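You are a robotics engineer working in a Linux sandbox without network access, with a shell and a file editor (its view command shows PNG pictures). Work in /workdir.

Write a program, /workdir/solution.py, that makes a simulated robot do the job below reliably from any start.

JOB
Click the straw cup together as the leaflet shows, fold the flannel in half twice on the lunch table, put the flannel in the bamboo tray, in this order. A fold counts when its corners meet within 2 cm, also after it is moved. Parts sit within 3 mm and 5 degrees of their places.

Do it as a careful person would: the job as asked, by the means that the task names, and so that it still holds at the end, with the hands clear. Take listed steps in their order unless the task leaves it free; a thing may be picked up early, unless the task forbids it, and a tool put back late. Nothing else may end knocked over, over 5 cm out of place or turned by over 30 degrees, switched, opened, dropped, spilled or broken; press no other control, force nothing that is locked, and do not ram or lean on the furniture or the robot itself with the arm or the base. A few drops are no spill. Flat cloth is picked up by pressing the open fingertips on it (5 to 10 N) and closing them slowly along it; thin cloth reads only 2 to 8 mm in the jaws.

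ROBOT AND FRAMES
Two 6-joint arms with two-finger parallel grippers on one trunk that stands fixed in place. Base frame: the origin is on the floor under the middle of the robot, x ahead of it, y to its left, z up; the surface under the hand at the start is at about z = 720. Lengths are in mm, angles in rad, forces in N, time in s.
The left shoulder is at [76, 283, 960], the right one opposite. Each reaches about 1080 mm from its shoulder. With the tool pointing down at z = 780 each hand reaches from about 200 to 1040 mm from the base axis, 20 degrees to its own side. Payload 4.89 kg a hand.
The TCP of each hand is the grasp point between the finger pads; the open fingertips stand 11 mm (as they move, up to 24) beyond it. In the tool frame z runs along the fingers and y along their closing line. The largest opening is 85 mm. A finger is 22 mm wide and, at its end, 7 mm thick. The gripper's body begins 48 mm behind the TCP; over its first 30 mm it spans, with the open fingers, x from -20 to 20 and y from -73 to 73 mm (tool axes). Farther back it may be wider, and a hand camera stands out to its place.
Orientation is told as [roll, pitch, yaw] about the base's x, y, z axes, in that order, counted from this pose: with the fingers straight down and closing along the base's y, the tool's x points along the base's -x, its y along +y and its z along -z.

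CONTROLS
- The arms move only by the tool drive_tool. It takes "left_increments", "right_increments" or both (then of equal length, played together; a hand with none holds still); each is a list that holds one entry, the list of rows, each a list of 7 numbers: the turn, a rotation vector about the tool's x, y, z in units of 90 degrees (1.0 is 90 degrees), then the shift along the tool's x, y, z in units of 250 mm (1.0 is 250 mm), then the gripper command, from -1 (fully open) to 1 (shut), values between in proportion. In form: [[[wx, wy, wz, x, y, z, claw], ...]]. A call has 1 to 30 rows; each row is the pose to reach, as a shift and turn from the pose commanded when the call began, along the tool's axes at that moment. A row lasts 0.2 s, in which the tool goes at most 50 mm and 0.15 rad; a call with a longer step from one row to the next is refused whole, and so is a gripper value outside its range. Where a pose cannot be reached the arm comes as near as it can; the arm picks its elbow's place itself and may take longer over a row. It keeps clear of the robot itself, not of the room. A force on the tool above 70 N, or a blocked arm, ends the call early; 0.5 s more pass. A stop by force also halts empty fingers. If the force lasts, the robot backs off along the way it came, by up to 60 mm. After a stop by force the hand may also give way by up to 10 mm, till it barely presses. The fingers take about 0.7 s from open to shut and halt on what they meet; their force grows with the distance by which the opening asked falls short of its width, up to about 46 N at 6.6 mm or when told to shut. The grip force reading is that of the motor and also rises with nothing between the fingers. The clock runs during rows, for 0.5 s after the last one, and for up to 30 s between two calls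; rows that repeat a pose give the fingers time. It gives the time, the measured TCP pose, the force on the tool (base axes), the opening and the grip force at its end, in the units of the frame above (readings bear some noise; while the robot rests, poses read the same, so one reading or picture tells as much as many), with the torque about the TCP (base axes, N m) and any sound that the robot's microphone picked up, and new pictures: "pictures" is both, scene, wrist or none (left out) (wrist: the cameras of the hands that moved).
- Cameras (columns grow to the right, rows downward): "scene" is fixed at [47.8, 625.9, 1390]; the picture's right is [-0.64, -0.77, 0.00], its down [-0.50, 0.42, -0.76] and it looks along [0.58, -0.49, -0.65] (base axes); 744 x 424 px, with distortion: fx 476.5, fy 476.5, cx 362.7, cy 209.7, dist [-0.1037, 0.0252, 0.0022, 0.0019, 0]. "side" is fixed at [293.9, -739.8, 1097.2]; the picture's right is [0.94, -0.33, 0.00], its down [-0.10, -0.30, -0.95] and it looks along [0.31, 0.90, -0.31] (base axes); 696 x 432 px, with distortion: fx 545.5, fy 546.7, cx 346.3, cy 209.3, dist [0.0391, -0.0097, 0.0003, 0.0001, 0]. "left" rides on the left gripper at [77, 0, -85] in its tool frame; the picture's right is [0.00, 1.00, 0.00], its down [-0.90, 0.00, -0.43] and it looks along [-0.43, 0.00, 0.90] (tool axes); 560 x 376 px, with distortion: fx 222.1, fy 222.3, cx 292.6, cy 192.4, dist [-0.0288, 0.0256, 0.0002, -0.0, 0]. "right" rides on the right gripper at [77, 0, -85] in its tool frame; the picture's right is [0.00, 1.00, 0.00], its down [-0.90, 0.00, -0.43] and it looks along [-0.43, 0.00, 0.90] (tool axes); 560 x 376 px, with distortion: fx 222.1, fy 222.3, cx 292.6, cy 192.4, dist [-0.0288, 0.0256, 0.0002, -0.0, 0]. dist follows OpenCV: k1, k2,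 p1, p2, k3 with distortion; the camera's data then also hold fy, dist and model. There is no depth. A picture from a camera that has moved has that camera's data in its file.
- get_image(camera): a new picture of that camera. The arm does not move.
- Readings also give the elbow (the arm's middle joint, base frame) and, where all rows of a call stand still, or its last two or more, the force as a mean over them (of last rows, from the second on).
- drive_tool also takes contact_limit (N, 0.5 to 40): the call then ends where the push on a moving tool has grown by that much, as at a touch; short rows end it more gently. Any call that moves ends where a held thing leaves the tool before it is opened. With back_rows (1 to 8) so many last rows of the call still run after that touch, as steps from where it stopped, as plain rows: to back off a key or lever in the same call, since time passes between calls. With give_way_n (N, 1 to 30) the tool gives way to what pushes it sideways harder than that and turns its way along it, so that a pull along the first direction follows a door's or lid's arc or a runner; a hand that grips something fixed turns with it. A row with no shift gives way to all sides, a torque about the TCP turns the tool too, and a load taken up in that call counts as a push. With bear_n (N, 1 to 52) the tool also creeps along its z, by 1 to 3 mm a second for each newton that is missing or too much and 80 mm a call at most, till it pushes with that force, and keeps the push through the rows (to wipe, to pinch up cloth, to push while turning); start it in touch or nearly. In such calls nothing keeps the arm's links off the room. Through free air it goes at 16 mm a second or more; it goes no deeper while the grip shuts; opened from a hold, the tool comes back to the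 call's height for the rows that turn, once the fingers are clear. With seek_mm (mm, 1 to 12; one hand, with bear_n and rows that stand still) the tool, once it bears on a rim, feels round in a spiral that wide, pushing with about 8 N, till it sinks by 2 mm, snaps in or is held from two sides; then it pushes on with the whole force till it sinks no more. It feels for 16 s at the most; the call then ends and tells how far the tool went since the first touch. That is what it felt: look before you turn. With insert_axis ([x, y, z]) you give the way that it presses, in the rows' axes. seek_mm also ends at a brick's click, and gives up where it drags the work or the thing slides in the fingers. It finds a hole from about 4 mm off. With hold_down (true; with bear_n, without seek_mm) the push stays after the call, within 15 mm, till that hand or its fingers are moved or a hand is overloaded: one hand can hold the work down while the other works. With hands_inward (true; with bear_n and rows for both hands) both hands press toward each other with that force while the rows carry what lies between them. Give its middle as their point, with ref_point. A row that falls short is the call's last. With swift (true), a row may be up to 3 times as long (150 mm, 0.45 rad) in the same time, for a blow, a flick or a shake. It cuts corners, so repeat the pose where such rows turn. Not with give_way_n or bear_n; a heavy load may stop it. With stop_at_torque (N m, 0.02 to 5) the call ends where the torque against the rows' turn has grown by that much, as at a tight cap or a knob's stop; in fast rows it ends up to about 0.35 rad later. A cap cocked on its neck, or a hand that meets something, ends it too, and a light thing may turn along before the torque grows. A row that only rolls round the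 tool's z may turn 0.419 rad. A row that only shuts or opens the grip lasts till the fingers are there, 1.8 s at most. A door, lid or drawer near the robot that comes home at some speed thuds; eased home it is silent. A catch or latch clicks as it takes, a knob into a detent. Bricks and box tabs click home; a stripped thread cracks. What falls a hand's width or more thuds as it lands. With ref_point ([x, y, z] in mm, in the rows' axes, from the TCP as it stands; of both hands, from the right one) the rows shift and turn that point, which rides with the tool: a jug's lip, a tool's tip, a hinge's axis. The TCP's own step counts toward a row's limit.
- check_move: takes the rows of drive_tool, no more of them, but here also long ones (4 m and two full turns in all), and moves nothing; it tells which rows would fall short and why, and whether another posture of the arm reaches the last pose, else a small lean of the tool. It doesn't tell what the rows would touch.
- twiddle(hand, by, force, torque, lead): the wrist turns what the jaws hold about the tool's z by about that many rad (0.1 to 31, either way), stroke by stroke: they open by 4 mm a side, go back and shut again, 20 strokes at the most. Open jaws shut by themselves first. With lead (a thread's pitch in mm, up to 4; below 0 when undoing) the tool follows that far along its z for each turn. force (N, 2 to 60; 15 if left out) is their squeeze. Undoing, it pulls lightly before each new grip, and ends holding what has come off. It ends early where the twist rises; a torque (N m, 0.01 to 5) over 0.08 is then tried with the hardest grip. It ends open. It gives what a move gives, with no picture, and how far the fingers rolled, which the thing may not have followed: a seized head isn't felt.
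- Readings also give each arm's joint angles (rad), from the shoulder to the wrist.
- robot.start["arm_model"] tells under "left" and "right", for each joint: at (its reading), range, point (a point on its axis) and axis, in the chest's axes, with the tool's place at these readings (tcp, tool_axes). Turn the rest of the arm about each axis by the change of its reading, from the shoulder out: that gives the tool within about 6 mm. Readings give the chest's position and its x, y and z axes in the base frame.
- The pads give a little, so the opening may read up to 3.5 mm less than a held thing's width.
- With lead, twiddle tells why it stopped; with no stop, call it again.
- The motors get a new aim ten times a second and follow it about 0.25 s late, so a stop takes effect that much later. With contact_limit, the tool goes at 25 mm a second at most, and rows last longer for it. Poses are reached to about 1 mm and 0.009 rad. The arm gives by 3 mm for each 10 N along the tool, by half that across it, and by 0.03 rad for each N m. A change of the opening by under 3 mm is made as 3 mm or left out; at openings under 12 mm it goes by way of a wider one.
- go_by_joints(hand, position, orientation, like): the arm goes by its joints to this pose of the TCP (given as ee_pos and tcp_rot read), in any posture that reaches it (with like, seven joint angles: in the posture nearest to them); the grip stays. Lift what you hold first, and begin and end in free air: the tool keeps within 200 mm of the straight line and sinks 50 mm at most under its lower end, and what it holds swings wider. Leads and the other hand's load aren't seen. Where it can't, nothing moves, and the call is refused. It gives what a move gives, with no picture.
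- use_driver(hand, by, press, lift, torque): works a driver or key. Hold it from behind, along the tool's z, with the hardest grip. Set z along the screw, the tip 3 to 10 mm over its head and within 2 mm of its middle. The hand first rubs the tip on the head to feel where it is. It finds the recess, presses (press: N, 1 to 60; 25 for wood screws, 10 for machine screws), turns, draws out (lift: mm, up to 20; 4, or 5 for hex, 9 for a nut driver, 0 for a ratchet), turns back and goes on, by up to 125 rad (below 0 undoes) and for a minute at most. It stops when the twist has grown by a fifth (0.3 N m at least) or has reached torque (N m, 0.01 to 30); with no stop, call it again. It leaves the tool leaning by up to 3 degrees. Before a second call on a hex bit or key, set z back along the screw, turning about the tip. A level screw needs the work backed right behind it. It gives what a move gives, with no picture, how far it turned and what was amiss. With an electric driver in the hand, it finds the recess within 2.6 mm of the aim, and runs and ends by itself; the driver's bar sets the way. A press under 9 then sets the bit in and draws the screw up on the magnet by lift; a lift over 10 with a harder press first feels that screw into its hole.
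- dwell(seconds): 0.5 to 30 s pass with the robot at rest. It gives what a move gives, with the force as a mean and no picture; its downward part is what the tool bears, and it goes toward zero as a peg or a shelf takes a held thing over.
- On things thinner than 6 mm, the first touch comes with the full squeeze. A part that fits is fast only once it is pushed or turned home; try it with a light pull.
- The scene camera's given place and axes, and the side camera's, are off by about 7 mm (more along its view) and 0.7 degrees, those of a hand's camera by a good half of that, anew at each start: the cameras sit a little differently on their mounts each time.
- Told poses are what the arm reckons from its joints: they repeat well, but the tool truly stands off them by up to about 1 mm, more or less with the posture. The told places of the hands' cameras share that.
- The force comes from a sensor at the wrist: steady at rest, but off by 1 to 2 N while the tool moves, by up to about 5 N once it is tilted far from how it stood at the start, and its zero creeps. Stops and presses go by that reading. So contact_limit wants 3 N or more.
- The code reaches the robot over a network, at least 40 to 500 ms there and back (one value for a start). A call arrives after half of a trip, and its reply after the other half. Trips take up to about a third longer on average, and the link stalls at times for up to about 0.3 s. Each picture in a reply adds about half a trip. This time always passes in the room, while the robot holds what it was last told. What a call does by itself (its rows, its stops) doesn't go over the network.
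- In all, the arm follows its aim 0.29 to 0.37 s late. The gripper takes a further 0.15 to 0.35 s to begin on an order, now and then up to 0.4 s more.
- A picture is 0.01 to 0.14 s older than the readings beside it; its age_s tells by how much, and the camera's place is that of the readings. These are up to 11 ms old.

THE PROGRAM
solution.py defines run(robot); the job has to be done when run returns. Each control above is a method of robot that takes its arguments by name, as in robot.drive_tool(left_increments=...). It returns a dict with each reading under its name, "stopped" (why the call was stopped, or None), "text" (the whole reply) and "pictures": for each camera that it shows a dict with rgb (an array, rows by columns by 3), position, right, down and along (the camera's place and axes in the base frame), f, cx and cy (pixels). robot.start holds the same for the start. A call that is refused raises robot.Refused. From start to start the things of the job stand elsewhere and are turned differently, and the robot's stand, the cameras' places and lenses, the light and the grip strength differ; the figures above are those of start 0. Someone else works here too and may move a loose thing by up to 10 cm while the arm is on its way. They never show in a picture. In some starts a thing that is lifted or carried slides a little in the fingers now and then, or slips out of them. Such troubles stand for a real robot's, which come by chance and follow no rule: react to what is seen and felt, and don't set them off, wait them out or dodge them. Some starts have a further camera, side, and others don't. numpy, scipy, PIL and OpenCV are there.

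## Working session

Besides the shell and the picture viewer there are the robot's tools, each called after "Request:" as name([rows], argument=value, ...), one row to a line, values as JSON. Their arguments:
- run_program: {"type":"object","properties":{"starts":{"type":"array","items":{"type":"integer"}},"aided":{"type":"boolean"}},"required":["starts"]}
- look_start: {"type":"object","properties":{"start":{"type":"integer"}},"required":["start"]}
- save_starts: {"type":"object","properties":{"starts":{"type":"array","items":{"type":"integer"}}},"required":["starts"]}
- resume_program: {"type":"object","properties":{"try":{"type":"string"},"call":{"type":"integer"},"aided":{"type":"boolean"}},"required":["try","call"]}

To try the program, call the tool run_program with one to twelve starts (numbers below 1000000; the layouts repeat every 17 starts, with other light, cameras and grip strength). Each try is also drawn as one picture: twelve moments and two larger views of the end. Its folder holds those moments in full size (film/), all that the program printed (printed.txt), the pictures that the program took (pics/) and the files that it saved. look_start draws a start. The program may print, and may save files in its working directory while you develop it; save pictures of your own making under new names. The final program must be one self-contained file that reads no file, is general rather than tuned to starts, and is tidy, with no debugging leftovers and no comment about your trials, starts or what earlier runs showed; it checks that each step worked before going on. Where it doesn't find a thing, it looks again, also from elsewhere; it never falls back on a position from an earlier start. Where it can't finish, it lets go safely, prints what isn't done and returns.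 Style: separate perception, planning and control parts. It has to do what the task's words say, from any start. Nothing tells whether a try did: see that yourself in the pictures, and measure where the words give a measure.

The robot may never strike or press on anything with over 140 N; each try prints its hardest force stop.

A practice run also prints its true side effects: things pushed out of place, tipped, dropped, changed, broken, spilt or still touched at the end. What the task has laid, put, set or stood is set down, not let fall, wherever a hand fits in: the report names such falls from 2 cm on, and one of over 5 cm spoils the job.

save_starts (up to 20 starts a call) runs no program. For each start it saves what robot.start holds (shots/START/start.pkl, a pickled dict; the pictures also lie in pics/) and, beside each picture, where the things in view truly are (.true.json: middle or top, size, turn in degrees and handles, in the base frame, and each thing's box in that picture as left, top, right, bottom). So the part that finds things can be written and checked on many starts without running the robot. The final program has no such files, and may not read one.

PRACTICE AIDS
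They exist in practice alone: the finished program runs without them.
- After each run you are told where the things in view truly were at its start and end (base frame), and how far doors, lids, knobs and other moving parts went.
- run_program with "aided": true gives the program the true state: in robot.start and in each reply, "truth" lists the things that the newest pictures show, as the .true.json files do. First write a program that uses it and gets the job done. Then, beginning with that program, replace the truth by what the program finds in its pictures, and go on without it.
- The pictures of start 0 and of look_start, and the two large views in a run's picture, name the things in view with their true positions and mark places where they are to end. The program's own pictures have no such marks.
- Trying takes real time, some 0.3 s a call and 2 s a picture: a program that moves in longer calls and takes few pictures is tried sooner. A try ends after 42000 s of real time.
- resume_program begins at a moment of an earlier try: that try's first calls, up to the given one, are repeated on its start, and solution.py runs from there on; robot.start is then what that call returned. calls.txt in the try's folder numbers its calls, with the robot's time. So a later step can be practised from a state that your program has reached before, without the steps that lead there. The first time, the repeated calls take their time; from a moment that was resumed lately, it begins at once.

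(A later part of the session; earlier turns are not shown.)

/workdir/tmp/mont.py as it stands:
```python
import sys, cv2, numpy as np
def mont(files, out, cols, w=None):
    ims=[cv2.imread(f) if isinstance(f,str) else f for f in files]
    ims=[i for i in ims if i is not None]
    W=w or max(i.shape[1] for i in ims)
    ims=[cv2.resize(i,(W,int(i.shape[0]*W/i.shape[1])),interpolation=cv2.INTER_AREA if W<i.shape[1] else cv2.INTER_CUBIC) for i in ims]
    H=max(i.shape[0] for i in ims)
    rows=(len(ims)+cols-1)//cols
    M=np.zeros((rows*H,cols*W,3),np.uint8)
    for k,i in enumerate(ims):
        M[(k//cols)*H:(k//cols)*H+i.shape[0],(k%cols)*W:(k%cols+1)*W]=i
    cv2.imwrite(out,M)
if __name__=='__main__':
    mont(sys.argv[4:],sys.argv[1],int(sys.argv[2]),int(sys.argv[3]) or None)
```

View /workdir/tmp/a.png

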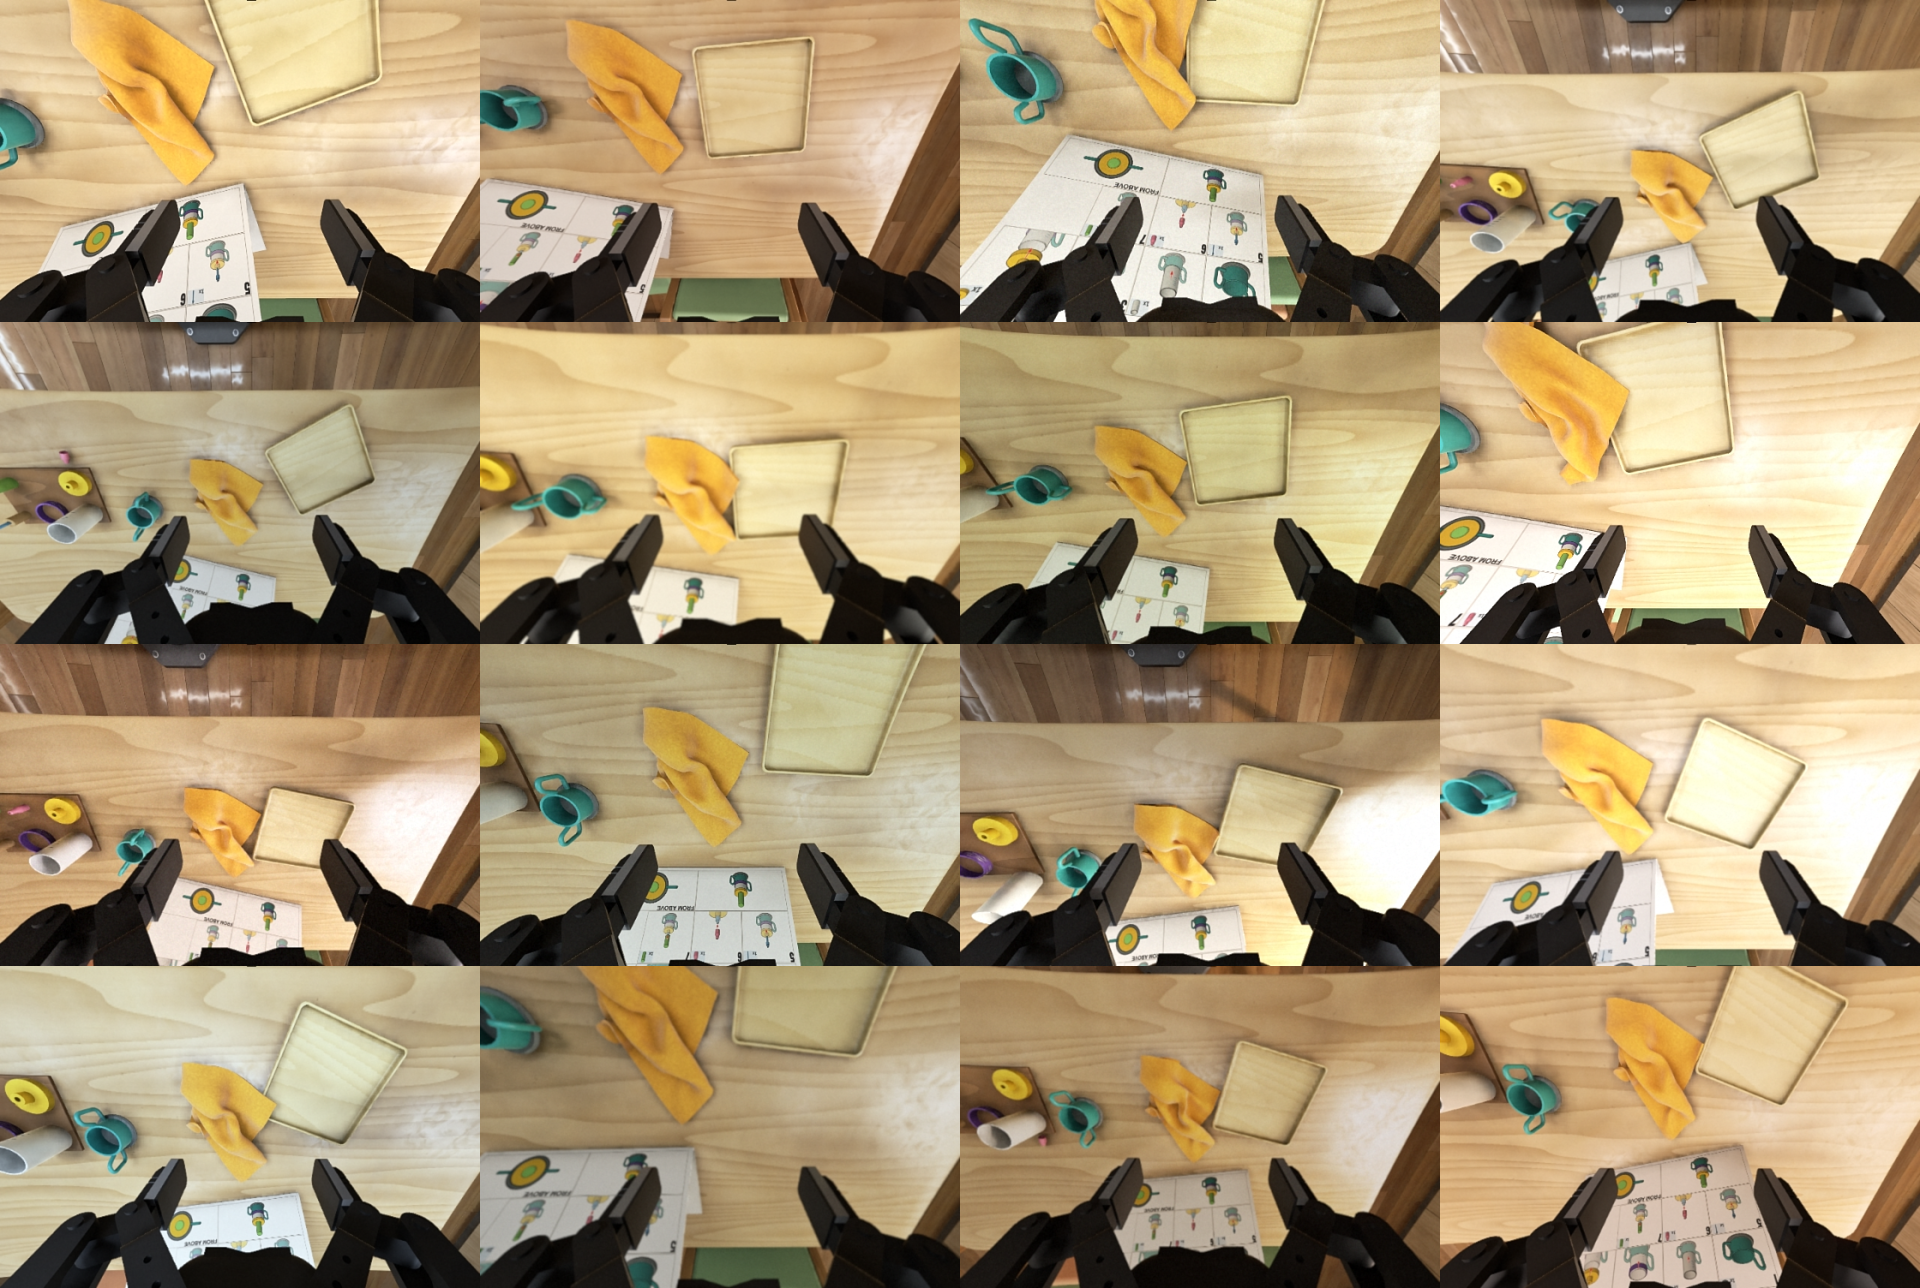

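View /workdir/tmp/b.png

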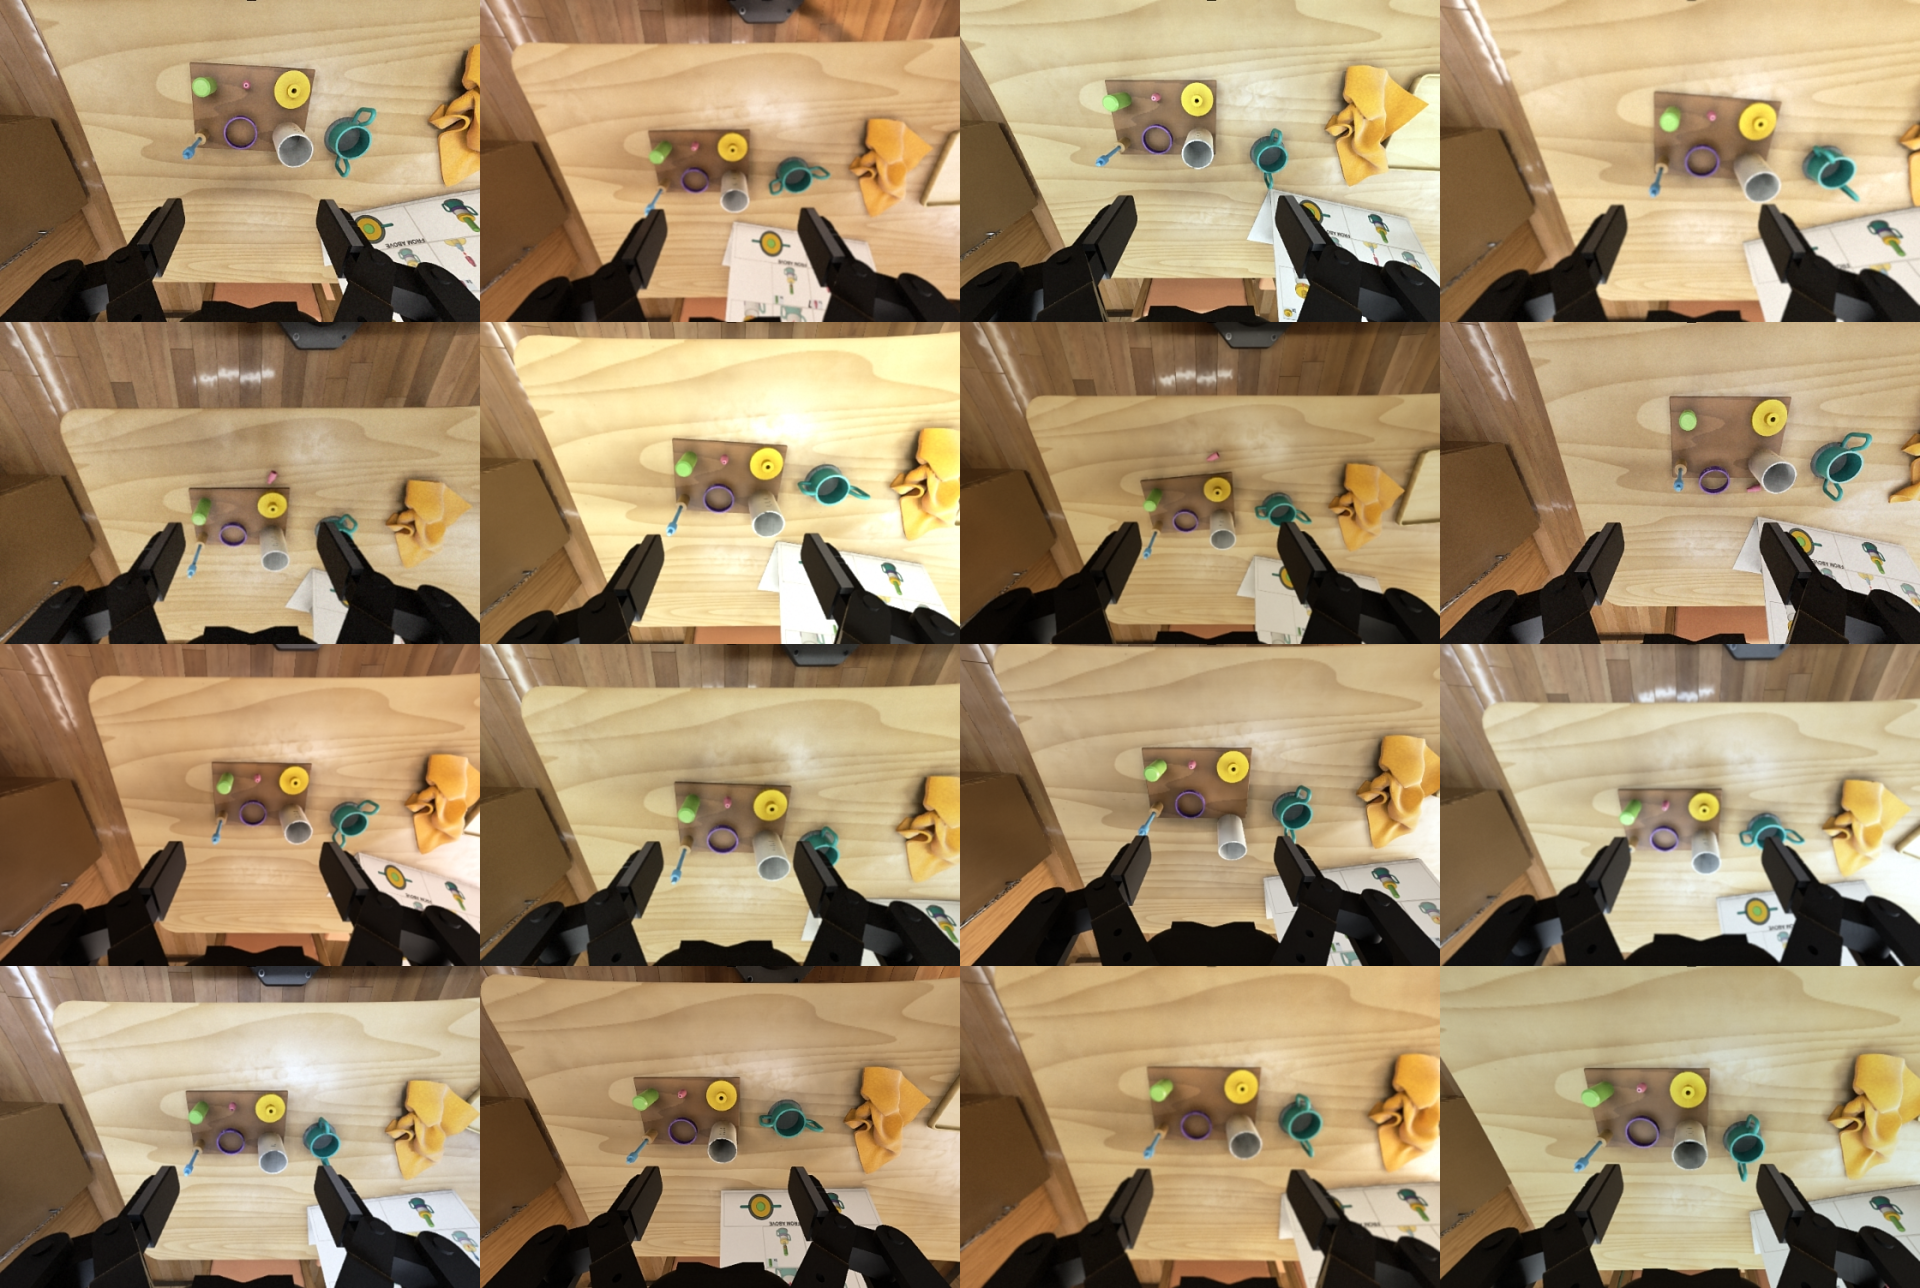

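```bash
cd /workdir; python3 - <<'E'
import json,glob
for s in (4,6,7,10,14):
    T={}
    for f in glob.glob(f'shots/{s}/pics/*.true.json'):
        for t in json.load(open(f))['things']: T[t['name']]=t
    for n,t in T.items():
        if n in('pink mouthpiece','purple name band','white cup liner'): print(s,t)
E
cat > solution.py <<'E'
import numpy as np, cv2, time
from scipy.spatial.transform import Rotation as Rot
R0=np.diag([-1.,1,-1])
def rpy(r,p,y): return Rot.from_euler('xyz',[r,p,y]).as_matrix()@R0
class Arm:
    def __init__(s,robot,hand):
        s.robot=robot;s.hand=hand
        s.p=np.array(robot.start[hand+'_ee_pos']);s.R=rpy(*robot.start[hand+'_tcp_rot']);s.claw=-1
    def go(s,p,R=None,claw=None,pictures=None,step=45,**kw):
        R=s.R if R is None else R
        claw=s.claw if claw is None else claw
        p=np.array(p,float)
        d=s.R.T@(p-s.p); w=Rot.from_matrix(s.R.T@R).as_rotvec()
        n=max(1,int(np.ceil(max(np.linalg.norm(d)/step,np.linalg.norm(w)/0.14))))
        rows=[list(w*k/n/(np.pi/2))+list(d*k/n/250)+[claw] for k in range(1,n+1)]
        rows+= [rows[-1]]*2
        if pictures: kw['pictures']=pictures
        t=time.time()
        r=s.robot.drive_tool(**{s.hand+'_increments':[rows]},**kw)
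        s.p=p;s.R=R;s.claw=claw
        print(s.hand,'goal',p.round(1),'->',r[s.hand+'_ee_pos'],r[s.hand+'_tcp_rot'],r['stopped'],r['time_s'],round(time.time()-t,1))
        return r
def look_pose(cam,target,up=(0,0,1)):
    cam=np.array(cam,float);a=np.array(target,float)-cam;a/=np.linalg.norm(a)
    return a
def run(robot):
    T={t['name']:t for t in robot.start['truth']}
    print(robot.start['truth'])
    L=Arm(robot,'left');Rr=Arm(robot,'right')
    lf=T['straw cup leaflet'];c=np.array(lf['centre']);yaw=np.radians(lf['yaw']+90)
    n=np.array([np.cos(yaw),np.sin(yaw),0]);u=np.array([-n[1],n[0],0])
    R=rpy(0,np.radians(-35),yaw)
    for du,dz in ((110,40),(0,40),(-110,40),(-110,-50),(0,-50),(110,-50)):
        cam=c-n*190+u*du+np.array([0,0,dz+70])
        p=cam-R@np.array([77,0,-85])
        r=L.go(p,R,pictures='wrist')
    print(r['text'])
    L.go([550,300,1000],rpy(0,0,0))
    b=np.array(T['cup parts board']['centre'])
    Rr.go([b[0],b[1],900],rpy(0,0,0),pictures='wrist')
    R=rpy(0,np.radians(-35),0)
    for dy in (-80,0,80,190):
        Rr.go([b[0]-90,b[1]+dy,830],R,pictures='wrist')
    h=np.array(T['two-handled cup holder']['centre'])
    Rr.go([h[0]-90,h[1],900],R)
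    r=Rr.go([h[0],h[1],850],rpy(0,0,0),pictures='both')
    print(r['text'])
    print({k:v for k,v in r.items() if k not in('pictures','text')})
E
```

```text
4 {'name': 'white cup liner', 'centre': [740.0, -267.0, 773.0], 'size': [60.0, 60.0, 90.0], 'yaw': -90.0, 'tilt': 0, 'foot_top_z': [728.0, 818.0], 'box': [55, 212, 120, 259]}
4 {'name': 'purple name band', 'centre': [737.0, -363.0, 735.0], 'size': [67.0, 67.0, 14.0], 'yaw': -90.0, 'tilt': 0, 'foot_top_z': [728.0, 742.0], 'box': [41, 209, 80, 236]}
4 {'name': 'pink mouthpiece', 'centre': [586.0, -273.0, 728.0], 'size': [15.0, 15.0, 30.0], 'yaw': -20.0, 'tilt': 102, 'foot_top_z': [717.0, 738.0], 'box': [69, 150, 81, 165]}
6 {'name': 'white cup liner', 'centre': [745.0, -167.0, 773.0], 'size': [60.0, 60.0, 90.0], 'yaw': -84.0, 'tilt': 0, 'foot_top_z': [728.0, 818.0], 'box': [-4, 190, 46, 236]}
6 {'name': 'purple name band', 'centre': [751.0, -263.0, 735.0], 'size': [67.0, 67.0, 14.0], 'yaw': -84.0, 'tilt': 0, 'foot_top_z': [728.0, 742.0]}
6 {'name': 'pink mouthpiece', 'centre': [577.0, -191.0, 728.0], 'size': [15.0, 15.0, 30.0], 'yaw': -60.0, 'tilt': 102, 'foot_top_z': [717.0, 738.0]}
7 {'name': 'white cup liner', 'centre': [690.0, -317.0, 773.0], 'size': [60.0, 60.0, 90.0], 'yaw': -90.0, 'tilt': 0, 'foot_top_z': [728.0, 818.0]}
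7 {'name': 'purple name band', 'centre': [731.0, -418.0, 734.0], 'size': [67.0, 67.0, 14.0], 'yaw': -90.0, 'tilt': 13, 'foot_top_z': [720.0, 749.0]}
7 {'name': 'pink mouthpiece', 'centre': [755.0, -325.0, 728.0], 'size': [15.0, 15.0, 30.0], 'yaw': -67.0, 'tilt': 102, 'foot_top_z': [717.0, 738.0]}
10 {'name': 'white cup liner', 'centre': [800.0, -220.0, 769.0], 'size': [60.0, 60.0, 90.0], 'yaw': 107.0, 'tilt': 12, 'foot_top_z': [718.0, 821.0], 'box': [13, 264, 97, 328]}
10 {'name': 'purple name band', 'centre': [737.0, -313.0, 735.0], 'size': [67.0, 67.0, 14.0], 'yaw': -90.0, 'tilt': 0, 'foot_top_z': [728.0, 742.0], 'box': [-6, 240, 39, 275]}
10 {'name': 'pink mouthpiece', 'centre': [645.0, -305.0, 743.0], 'size': [15.0, 15.0, 30.0], 'yaw': -90.0, 'tilt': 0, 'foot_top_z': [728.0, 758.0]}
14 {'name': 'white cup liner', 'centre': [640.0, -267.0, 773.0], 'size': [60.0, 60.0, 90.0], 'yaw': -90.0, 'tilt': 0, 'foot_top_z': [728.0, 818.0], 'box': [20, 167, 100, 215]}
14 {'name': 'purple name band', 'centre': [637.0, -363.0, 735.0], 'size': [67.0, 67.0, 14.0], 'yaw': -90.0, 'tilt': 0, 'foot_top_z': [728.0, 742.0], 'box': [9, 163, 53, 190]}
14 {'name': 'pink mouthpiece', 'centre': [699.0, -269.0, 728.0], 'size': [15.0, 15.0, 30.0], 'yaw': -23.0, 'tilt': 102, 'foot_top_z': [717.0, 738.0], 'box': [91, 197, 101, 210]}
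```

Request:
run_program(starts=[0], aided=true)

```text
start 0: the program ran to its end; ended at 35 s after 14 calls; force stops 0; side effects: none; picture: runs/002_start0/film.png
truly, at the start (base frame, mm): two-handled cup holder middle [649.0, -45.0, 756.0], turned -11.0 degrees; white cup liner middle [646.0, -169.0, 773.0], turned -93.0 degrees; purple name band middle [639.0, -264.0, 735.0], turned -93.0 degrees; blue straw middle [644.0, -342.0, 790.0], turned -93.0 degrees; yellow cup lid middle [556.0, -168.0, 742.0], turned -93.0 degrees; pink mouthpiece middle [548.0, -252.0, 743.0], turned -93.0 degrees; green straw cover middle [549.0, -322.0, 762.0], turned -93.0 degrees; flannel middle [595.0, 195.0, 738.0], its own corners [[499.0, 207.0, 723.0], [582.0, 133.0, 723.0], [771.0, 226.0, 723.0], [561.0, 301.0, 725.0]], 38% lying open; lunch table top [750.0, 100.0, 720.0], turned 180.0 degrees; cloth tray top [519.0, 421.0, 725.0], turned -70.0 degrees; bamboo tray middle [519.0, 421.0, 729.0], turned -70.0 degrees; cup parts board middle [598.0, -245.0, 742.0], turned -93.0 degrees; straw cup leaflet middle [914.0, 163.0, 853.0], turned -75.0 degrees
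truly, at the end (base frame, mm): two-handled cup holder middle [649.0, -45.0, 756.0], turned -11.0 degrees; white cup liner middle [646.0, -169.0, 773.0], turned -93.0 degrees; purple name band middle [639.0, -264.0, 735.0], turned -93.0 degrees; blue straw middle [644.0, -342.0, 790.0], turned -93.0 degrees; yellow cup lid middle [556.0, -168.0, 742.0], turned -93.0 degrees; pink mouthpiece middle [548.0, -252.0, 743.0], turned -93.0 degrees; green straw cover middle [549.0, -322.0, 762.0], turned -93.0 degrees; flannel middle [595.0, 195.0, 738.0], its own corners [[499.0, 207.0, 723.0], [582.0, 133.0, 723.0], [771.0, 226.0, 723.0], [561.0, 301.0, 725.0]], 38% lying open; lunch table top [750.0, 100.0, 720.0], turned 180.0 degrees; cloth tray top [519.0, 421.0, 725.0], turned -70.0 degrees; cup parts board middle [598.0, -245.0, 742.0], turned -93.0 degrees; bamboo tray middle [519.0, 421.0, 729.0], turned -70.0 degrees; straw cup leaflet middle [914.0, 163.0, 853.0], turned -75.0 degrees
ht_ee_pos': [649.2, -44.1, 849.5], 'right_tcp_rot': [0.002, 0.002, 0.002], 'right_contact_force': [-0.6, 0.0, 0.6], 'right_mean force': [-0.43, -0.1, -0.02], 'right_ft_torque': [0.01, -0.07, 0.02], 'right_finger_gap': 85.2, 'right_grip_force': 0.0, 'right_joint angles': [0.374, 0.641, 0.0, 1.491, 2.131, 1.567, 0.372], 'right_elbow': [294.0, -321.0, 1301.1], "right joints allow a turn about the tool's z of": [2.618, -3.316], 'chest position': [0.1, 0.1, 960.1], 'chest axes': [[1.0, 0.0, 0.0], [0.0, 1.0, 0.0], [0.0, 0.0, 1.0]], 'truth': [{'name': 'two-handled cup holder', 'centre': [649.0, -45.0, 756.0], 'size': [140.0, 84.0, 72.0], 'yaw': -11.0, 'tilt': 0, 'foot_top_z': [720.0, 792.0]}, {'name': 'white cup liner', 'centre': [646.0, -169.0, 773.0], 'size': [60.0, 60.0, 90.0], 'yaw':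 -93.0, 'tilt': 0, 'foot_top_z': [728.0, 818.0]}, {'name': 'purple name band', 'centre': [639.0, -264.0, 735.0], 'size': [67.0, 67.0, 14.0], 'yaw': -93.0, 'tilt': 0, 'foot_top_z': [728.0, 742.0]}, {'name': 'blue straw', 'centre': [644.0, -342.0, 790.0], 'size': [16.0, 16.0, 124.0], 'yaw': -93.0, 'tilt': 0, 'foot_top_z': [728.0, 852.0]}, {'name': 'yellow cup lid', 'centre': [556.0, -168.0, 742.0], 'size': [66.0, 66.0, 28.0], 'yaw': -93.0, 'tilt': 0, 'foot_top_z': [728.0, 756.0]}, {'name': 'pink mouthpiece', 'centre': [548.0, -252.0, 743.0], 'size': [15.0, 15.0, 30.0], 'yaw': -93.0, 'tilt': 0, 'foot_top_z': [728.0, 758.0]}, {'name': 'green straw cover', 'centre': [549.0, -322.0, 762.0], 'size': [29.0, 29.0, 68.0], 'yaw': -93.0, 'tilt': 0, 'foot_top_z': [728.0, 796.0]}, {'name': 'flannel', 'centre': [595.0, 195.0, 738.0], 'corners': [[757.0, 214.0, 723.0], [760.0, 241.0, 727.0], [561.0, 301.0, 725.0], [488.0, 127.0, 736.0]], 'top_z': 775.0, 'own_corners': [[499.0, 207.0, 723.0], [582.0, 133.0, 723.0], [771.0, 226.0, 723.0], [561.0, 301.0, 725.0]], 'lies_open': 0.38}, {'name': 'lunch table', 'top': [750.0, 100.0, 720.0], 'size': [760.0, 1360.0], 'yaw': 180.0}, {'name': 'cloth tray', 'top': [519.0, 421.0, 725.0], 'size': [200.0, 200.0], 'yaw': -70.0}, {'name': 'cup parts board', 'centre': [598.0, -245.0, 742.0], 'size': [230.0, 165.0, 45.0], 'yaw': -93.0, 'tilt': 0, 'foot_top_z': [720.0, 765.0]}, {'name': 'bamboo tray', 'centre': [519.0, 421.0, 729.0], 'size': [210.0, 210.0, 18.0], 'yaw': -70.0, 'tilt': 0, 'foot_top_z': [720.0, 738.0]}, {'name': 'straw cup leaflet', 'centre': [914.0, 163.0, 853.0], 'size': [420.0, 193.0, 265.0], 'yaw': -75.0, 'tilt': 0, 'foot_top_z': [720.0, 985.0]}]}
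```

```bash
cd /workdir; ls runs runs/002_start0 runs/002_start0/*/; cut -c1-400 runs/002_start0/printed.txt | head -70; cat runs/002_start0/calls.txt | cut -c1-200
```

```text
runs:
002_start0

runs/002_start0:
calls.txt
film
film.png
pics
printed.txt
solution.py

runs/002_start0/film/:
00_0s.png
01_8s.png
02_8s.png
03_15s.png
04_20s.png
05_20s.png
06_25s.png
07_25s.png
08_32s.png
09_34s.png
10_34s.png
11_35s.png

runs/002_start0/pics/:
000_left.json
000_left.png
000_right.json
000_right.png
000_scene.json
000_scene.png
000_side.json
000_side.png
001_left.json
001_left.png
002_left.json
002_left.png
003_left.json
003_left.png
005_left.json
005_left.png
006_left.json
006_left.png
007_left.json
007_left.png
010_right.json
010_right.png
012_right.json
012_right.png
013_right.json
013_right.png
015_right.json
015_right.png
016_right.json
016_right.png
019_right.json
019_right.png
019_scene.json
019_scene.png
[{'name': 'two-handled cup holder', 'centre': [649.0, -45.0, 756.0], 'size': [140.0, 84.0, 72.0], 'yaw': -11.0, 'tilt': 0, 'foot_top_z': [720.0, 792.0]}, {'name': 'white cup liner', 'centre': [646.0, -169.0, 773.0], 'size': [60.0, 60.0, 90.0], 'yaw': -93.0, 'tilt': 0, 'foot_top_z': [728.0, 818.0]}, {'name': 'purple name band', 'centre': [639.0, -264.0, 735.0], 'size': [67.0, 67.0, 14.0], 'yaw': -9
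left goal [810.  249.  937.5] -> [809.8, 249.4, 937.3] [-0.002, -0.61, 0.263] None 2.4 9.8
left goal [838.5 142.8 937.5] -> [838.2, 143.1, 937.6] [-0.002, -0.61, 0.263] None 4.9 7.8
left goal [867.   36.5 937.5] -> [866.5, 36.9, 937.9] [-0.002, -0.61, 0.263] None 7.6 7.8
left goal [867.   36.5 847.5] -> [867.2, 36.9, 847.7] [-0.002, -0.61, 0.263] None 9.8 8.7
left goal [838.5 142.8 847.5] -> [838.1, 142.8, 847.8] [-0.002, -0.61, 0.263] None 12.1 8.1
left goal [810.  249.  847.5] -> [809.9, 249.3, 847.9] [-0.002, -0.61, 0.263] None 14.5 9.9
time_s: 14.5
left_ee_pos: [809.9, 249.3, 847.9]
left_tcp_rot: [-0.002, -0.61, 0.263]
left_contact_force: [0.6, 2.6, 1.9]
left_mean force: [-0.39, 2.65, 1.87]
left_ft_torque: [-0.36, 0.28, -0.14]
left_finger_gap: 85.2
left_grip_force: 0.0
left_joint angles: [0.115, 0.73, 0.0, 1.658, 2.965, 1.782, 0.316]
left_elbow: [340.0, 380.0, 1277.2]
right_ee_pos: [608.1, -242.4, 1029.7]
right_tcp_rot: [0.0, 0.0, 0.0]
right_contact_force: [-0.5, 0.0, 0.3]
right_mean force: [-0.4, -0.06, 0.36]
right_ft_torque: [0.0, -0.08, -0.01]
right_finger_gap: 85.2
right_grip_force: 0.2
right_joint angles: [0.079, 0.195, 0.0, 1.646, 1.841, 1.571, 0.079]
right_elbow: [142.0, -406.9, 1377.1]
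left joints allow a turn about the tool's z of: [3.316, -2.618]
chest position: [0.1, 0.1, 960.1]
chest axes: [[1.0, 0.0001, 0.0], [-0.0001, 1.0, 0.0], [0.0, 0.0, 1.0]]
left goal [ 550.  300. 1000.] -> [550.1, 299.9, 1000.7] [-0.004, -0.002, 0.005] None 17.7 8.4
right goal [ 598. -245.  900.] -> [597.8, -244.9, 900.1] [0.0, 0.0, 0.0] None 19.9 8.1
right goal [ 508. -325.  830.] -> [507.6, -324.4, 829.8] [0.0, -0.611, 0.002] None 22.7 11.9
right goal [ 508. -245.  830.] -> [507.7, -244.8, 830.0] [0.0, -0.609, 0.002] None 24.9 8.2
right goal [ 508. -165.  830.] -> [507.7, -164.5, 830.4] [0.0, -0.609, 0.002] None 27.1 8.3
right goal [508. -55. 830.] -> [507.6, -54.5, 829.4] [0.0, -0.609, 0.002] None 29.6 7.7
right goal [559. -45. 900.] -> [558.6, -44.5, 900.6] [0.0, -0.609, 0.002] None 31.7 6.3
right goal [649. -45. 850.] -> [649.2, -44.1, 849.5] [0.002, 0.002, 0.002] None 34.4 11.4
time_s: 34.4
left_ee_pos: [549.9, 300.0, 1000.4]
left_tcp_rot: [-0.004, -0.002, 0.005]
left_contact_force: [-0.3, 0.3, 0.5]
left_mean force: [-0.37, 0.23, 0.45]
left_ft_torque: [-0.05, -0.03, -0.02]
left_finger_gap: 85.2
left_grip_force: 0.1
left_joint angles: [-0.031, 0.047, 0.0, 1.894, 1.943, 1.567, -0.026]
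left_elbow: [81.0, 414.0, 1385.0]
right_ee_pos: [649.2, -44.1, 849.5]
right_tcp_rot: [0.002, 0.002, 0.002]
right_contact_force: [-0.6, 0.0, 0.6]
right_mean force: [-0.43, -0.1, -0.02]
right_ft_torque: [0.01, -0.07, 0.02]
right_finger_gap: 85.2
right_grip_force: 0.0
right_joint angles: [0.374, 0.641, 0.0, 1.491, 2.131, 1.567, 0.372]
right_elbow: [294.0, -321.0, 1301.1]
right joints allow a turn about the tool's z of: [2.618, -3.316]
chest position: [0.1, 0.1, 960.1]
chest axes: [[1.0, 0.0, 0.0], [0.0, 1.0, 0.0], [0.0, 0.0, 1.0]]
{'stopped': None, 'time_s': 34.4, 'left_ee_pos': [549.9, 300.0, 1000.4], 'left_tcp_rot': [-0.004, -0.002, 0.005], 'left_contact_force': [-0.3, 0.3, 0.5], 'left_mean force': [-0.37, 0.23, 0.45], 'left_ft_torque': [-0.05, -0.03, -0.02], 'left_finger_gap': 85.2, 'left_grip_force': 0.1, 'left_joint angles': [-0.031, 0.047, 0.0, 1.894, 1.943, 1.567, -0.026], 'left_elbow': [81.0, 414.0, 1385.0], 'right_
1 2.4 s drive_tool
2 4.9 s drive_tool
3 7.6 s drive_tool
4 9.8 s drive_tool
5 12.1 s drive_tool
6 14.5 s drive_tool
7 17.7 s drive_tool
8 19.9 s drive_tool
9 22.7 s drive_tool
10 24.9 s drive_tool
11 27.1 s drive_tool
12 29.6 s drive_tool
13 31.7 s drive_tool
14 34.4 s drive_tool
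```

```bash
cd /workdir; python3 - <<'E'
import cv2,sys
sys.path.insert(0,'tmp')
from mont import mont
P='runs/002_start0/pics/'
mont([cv2.rotate(cv2.imread(P+f'{k:03d}_left.png'),cv2.ROTATE_180) for k in (1,3,5,7)],'tmp/a.png',2,1000)
mont([cv2.rotate(cv2.imread(P+f'{k:03d}_right.png'),cv2.ROTATE_180) for k in (10,12,13,15,16,19)],'tmp/b.png',2,1000)
E
```

```text
(no output)
```

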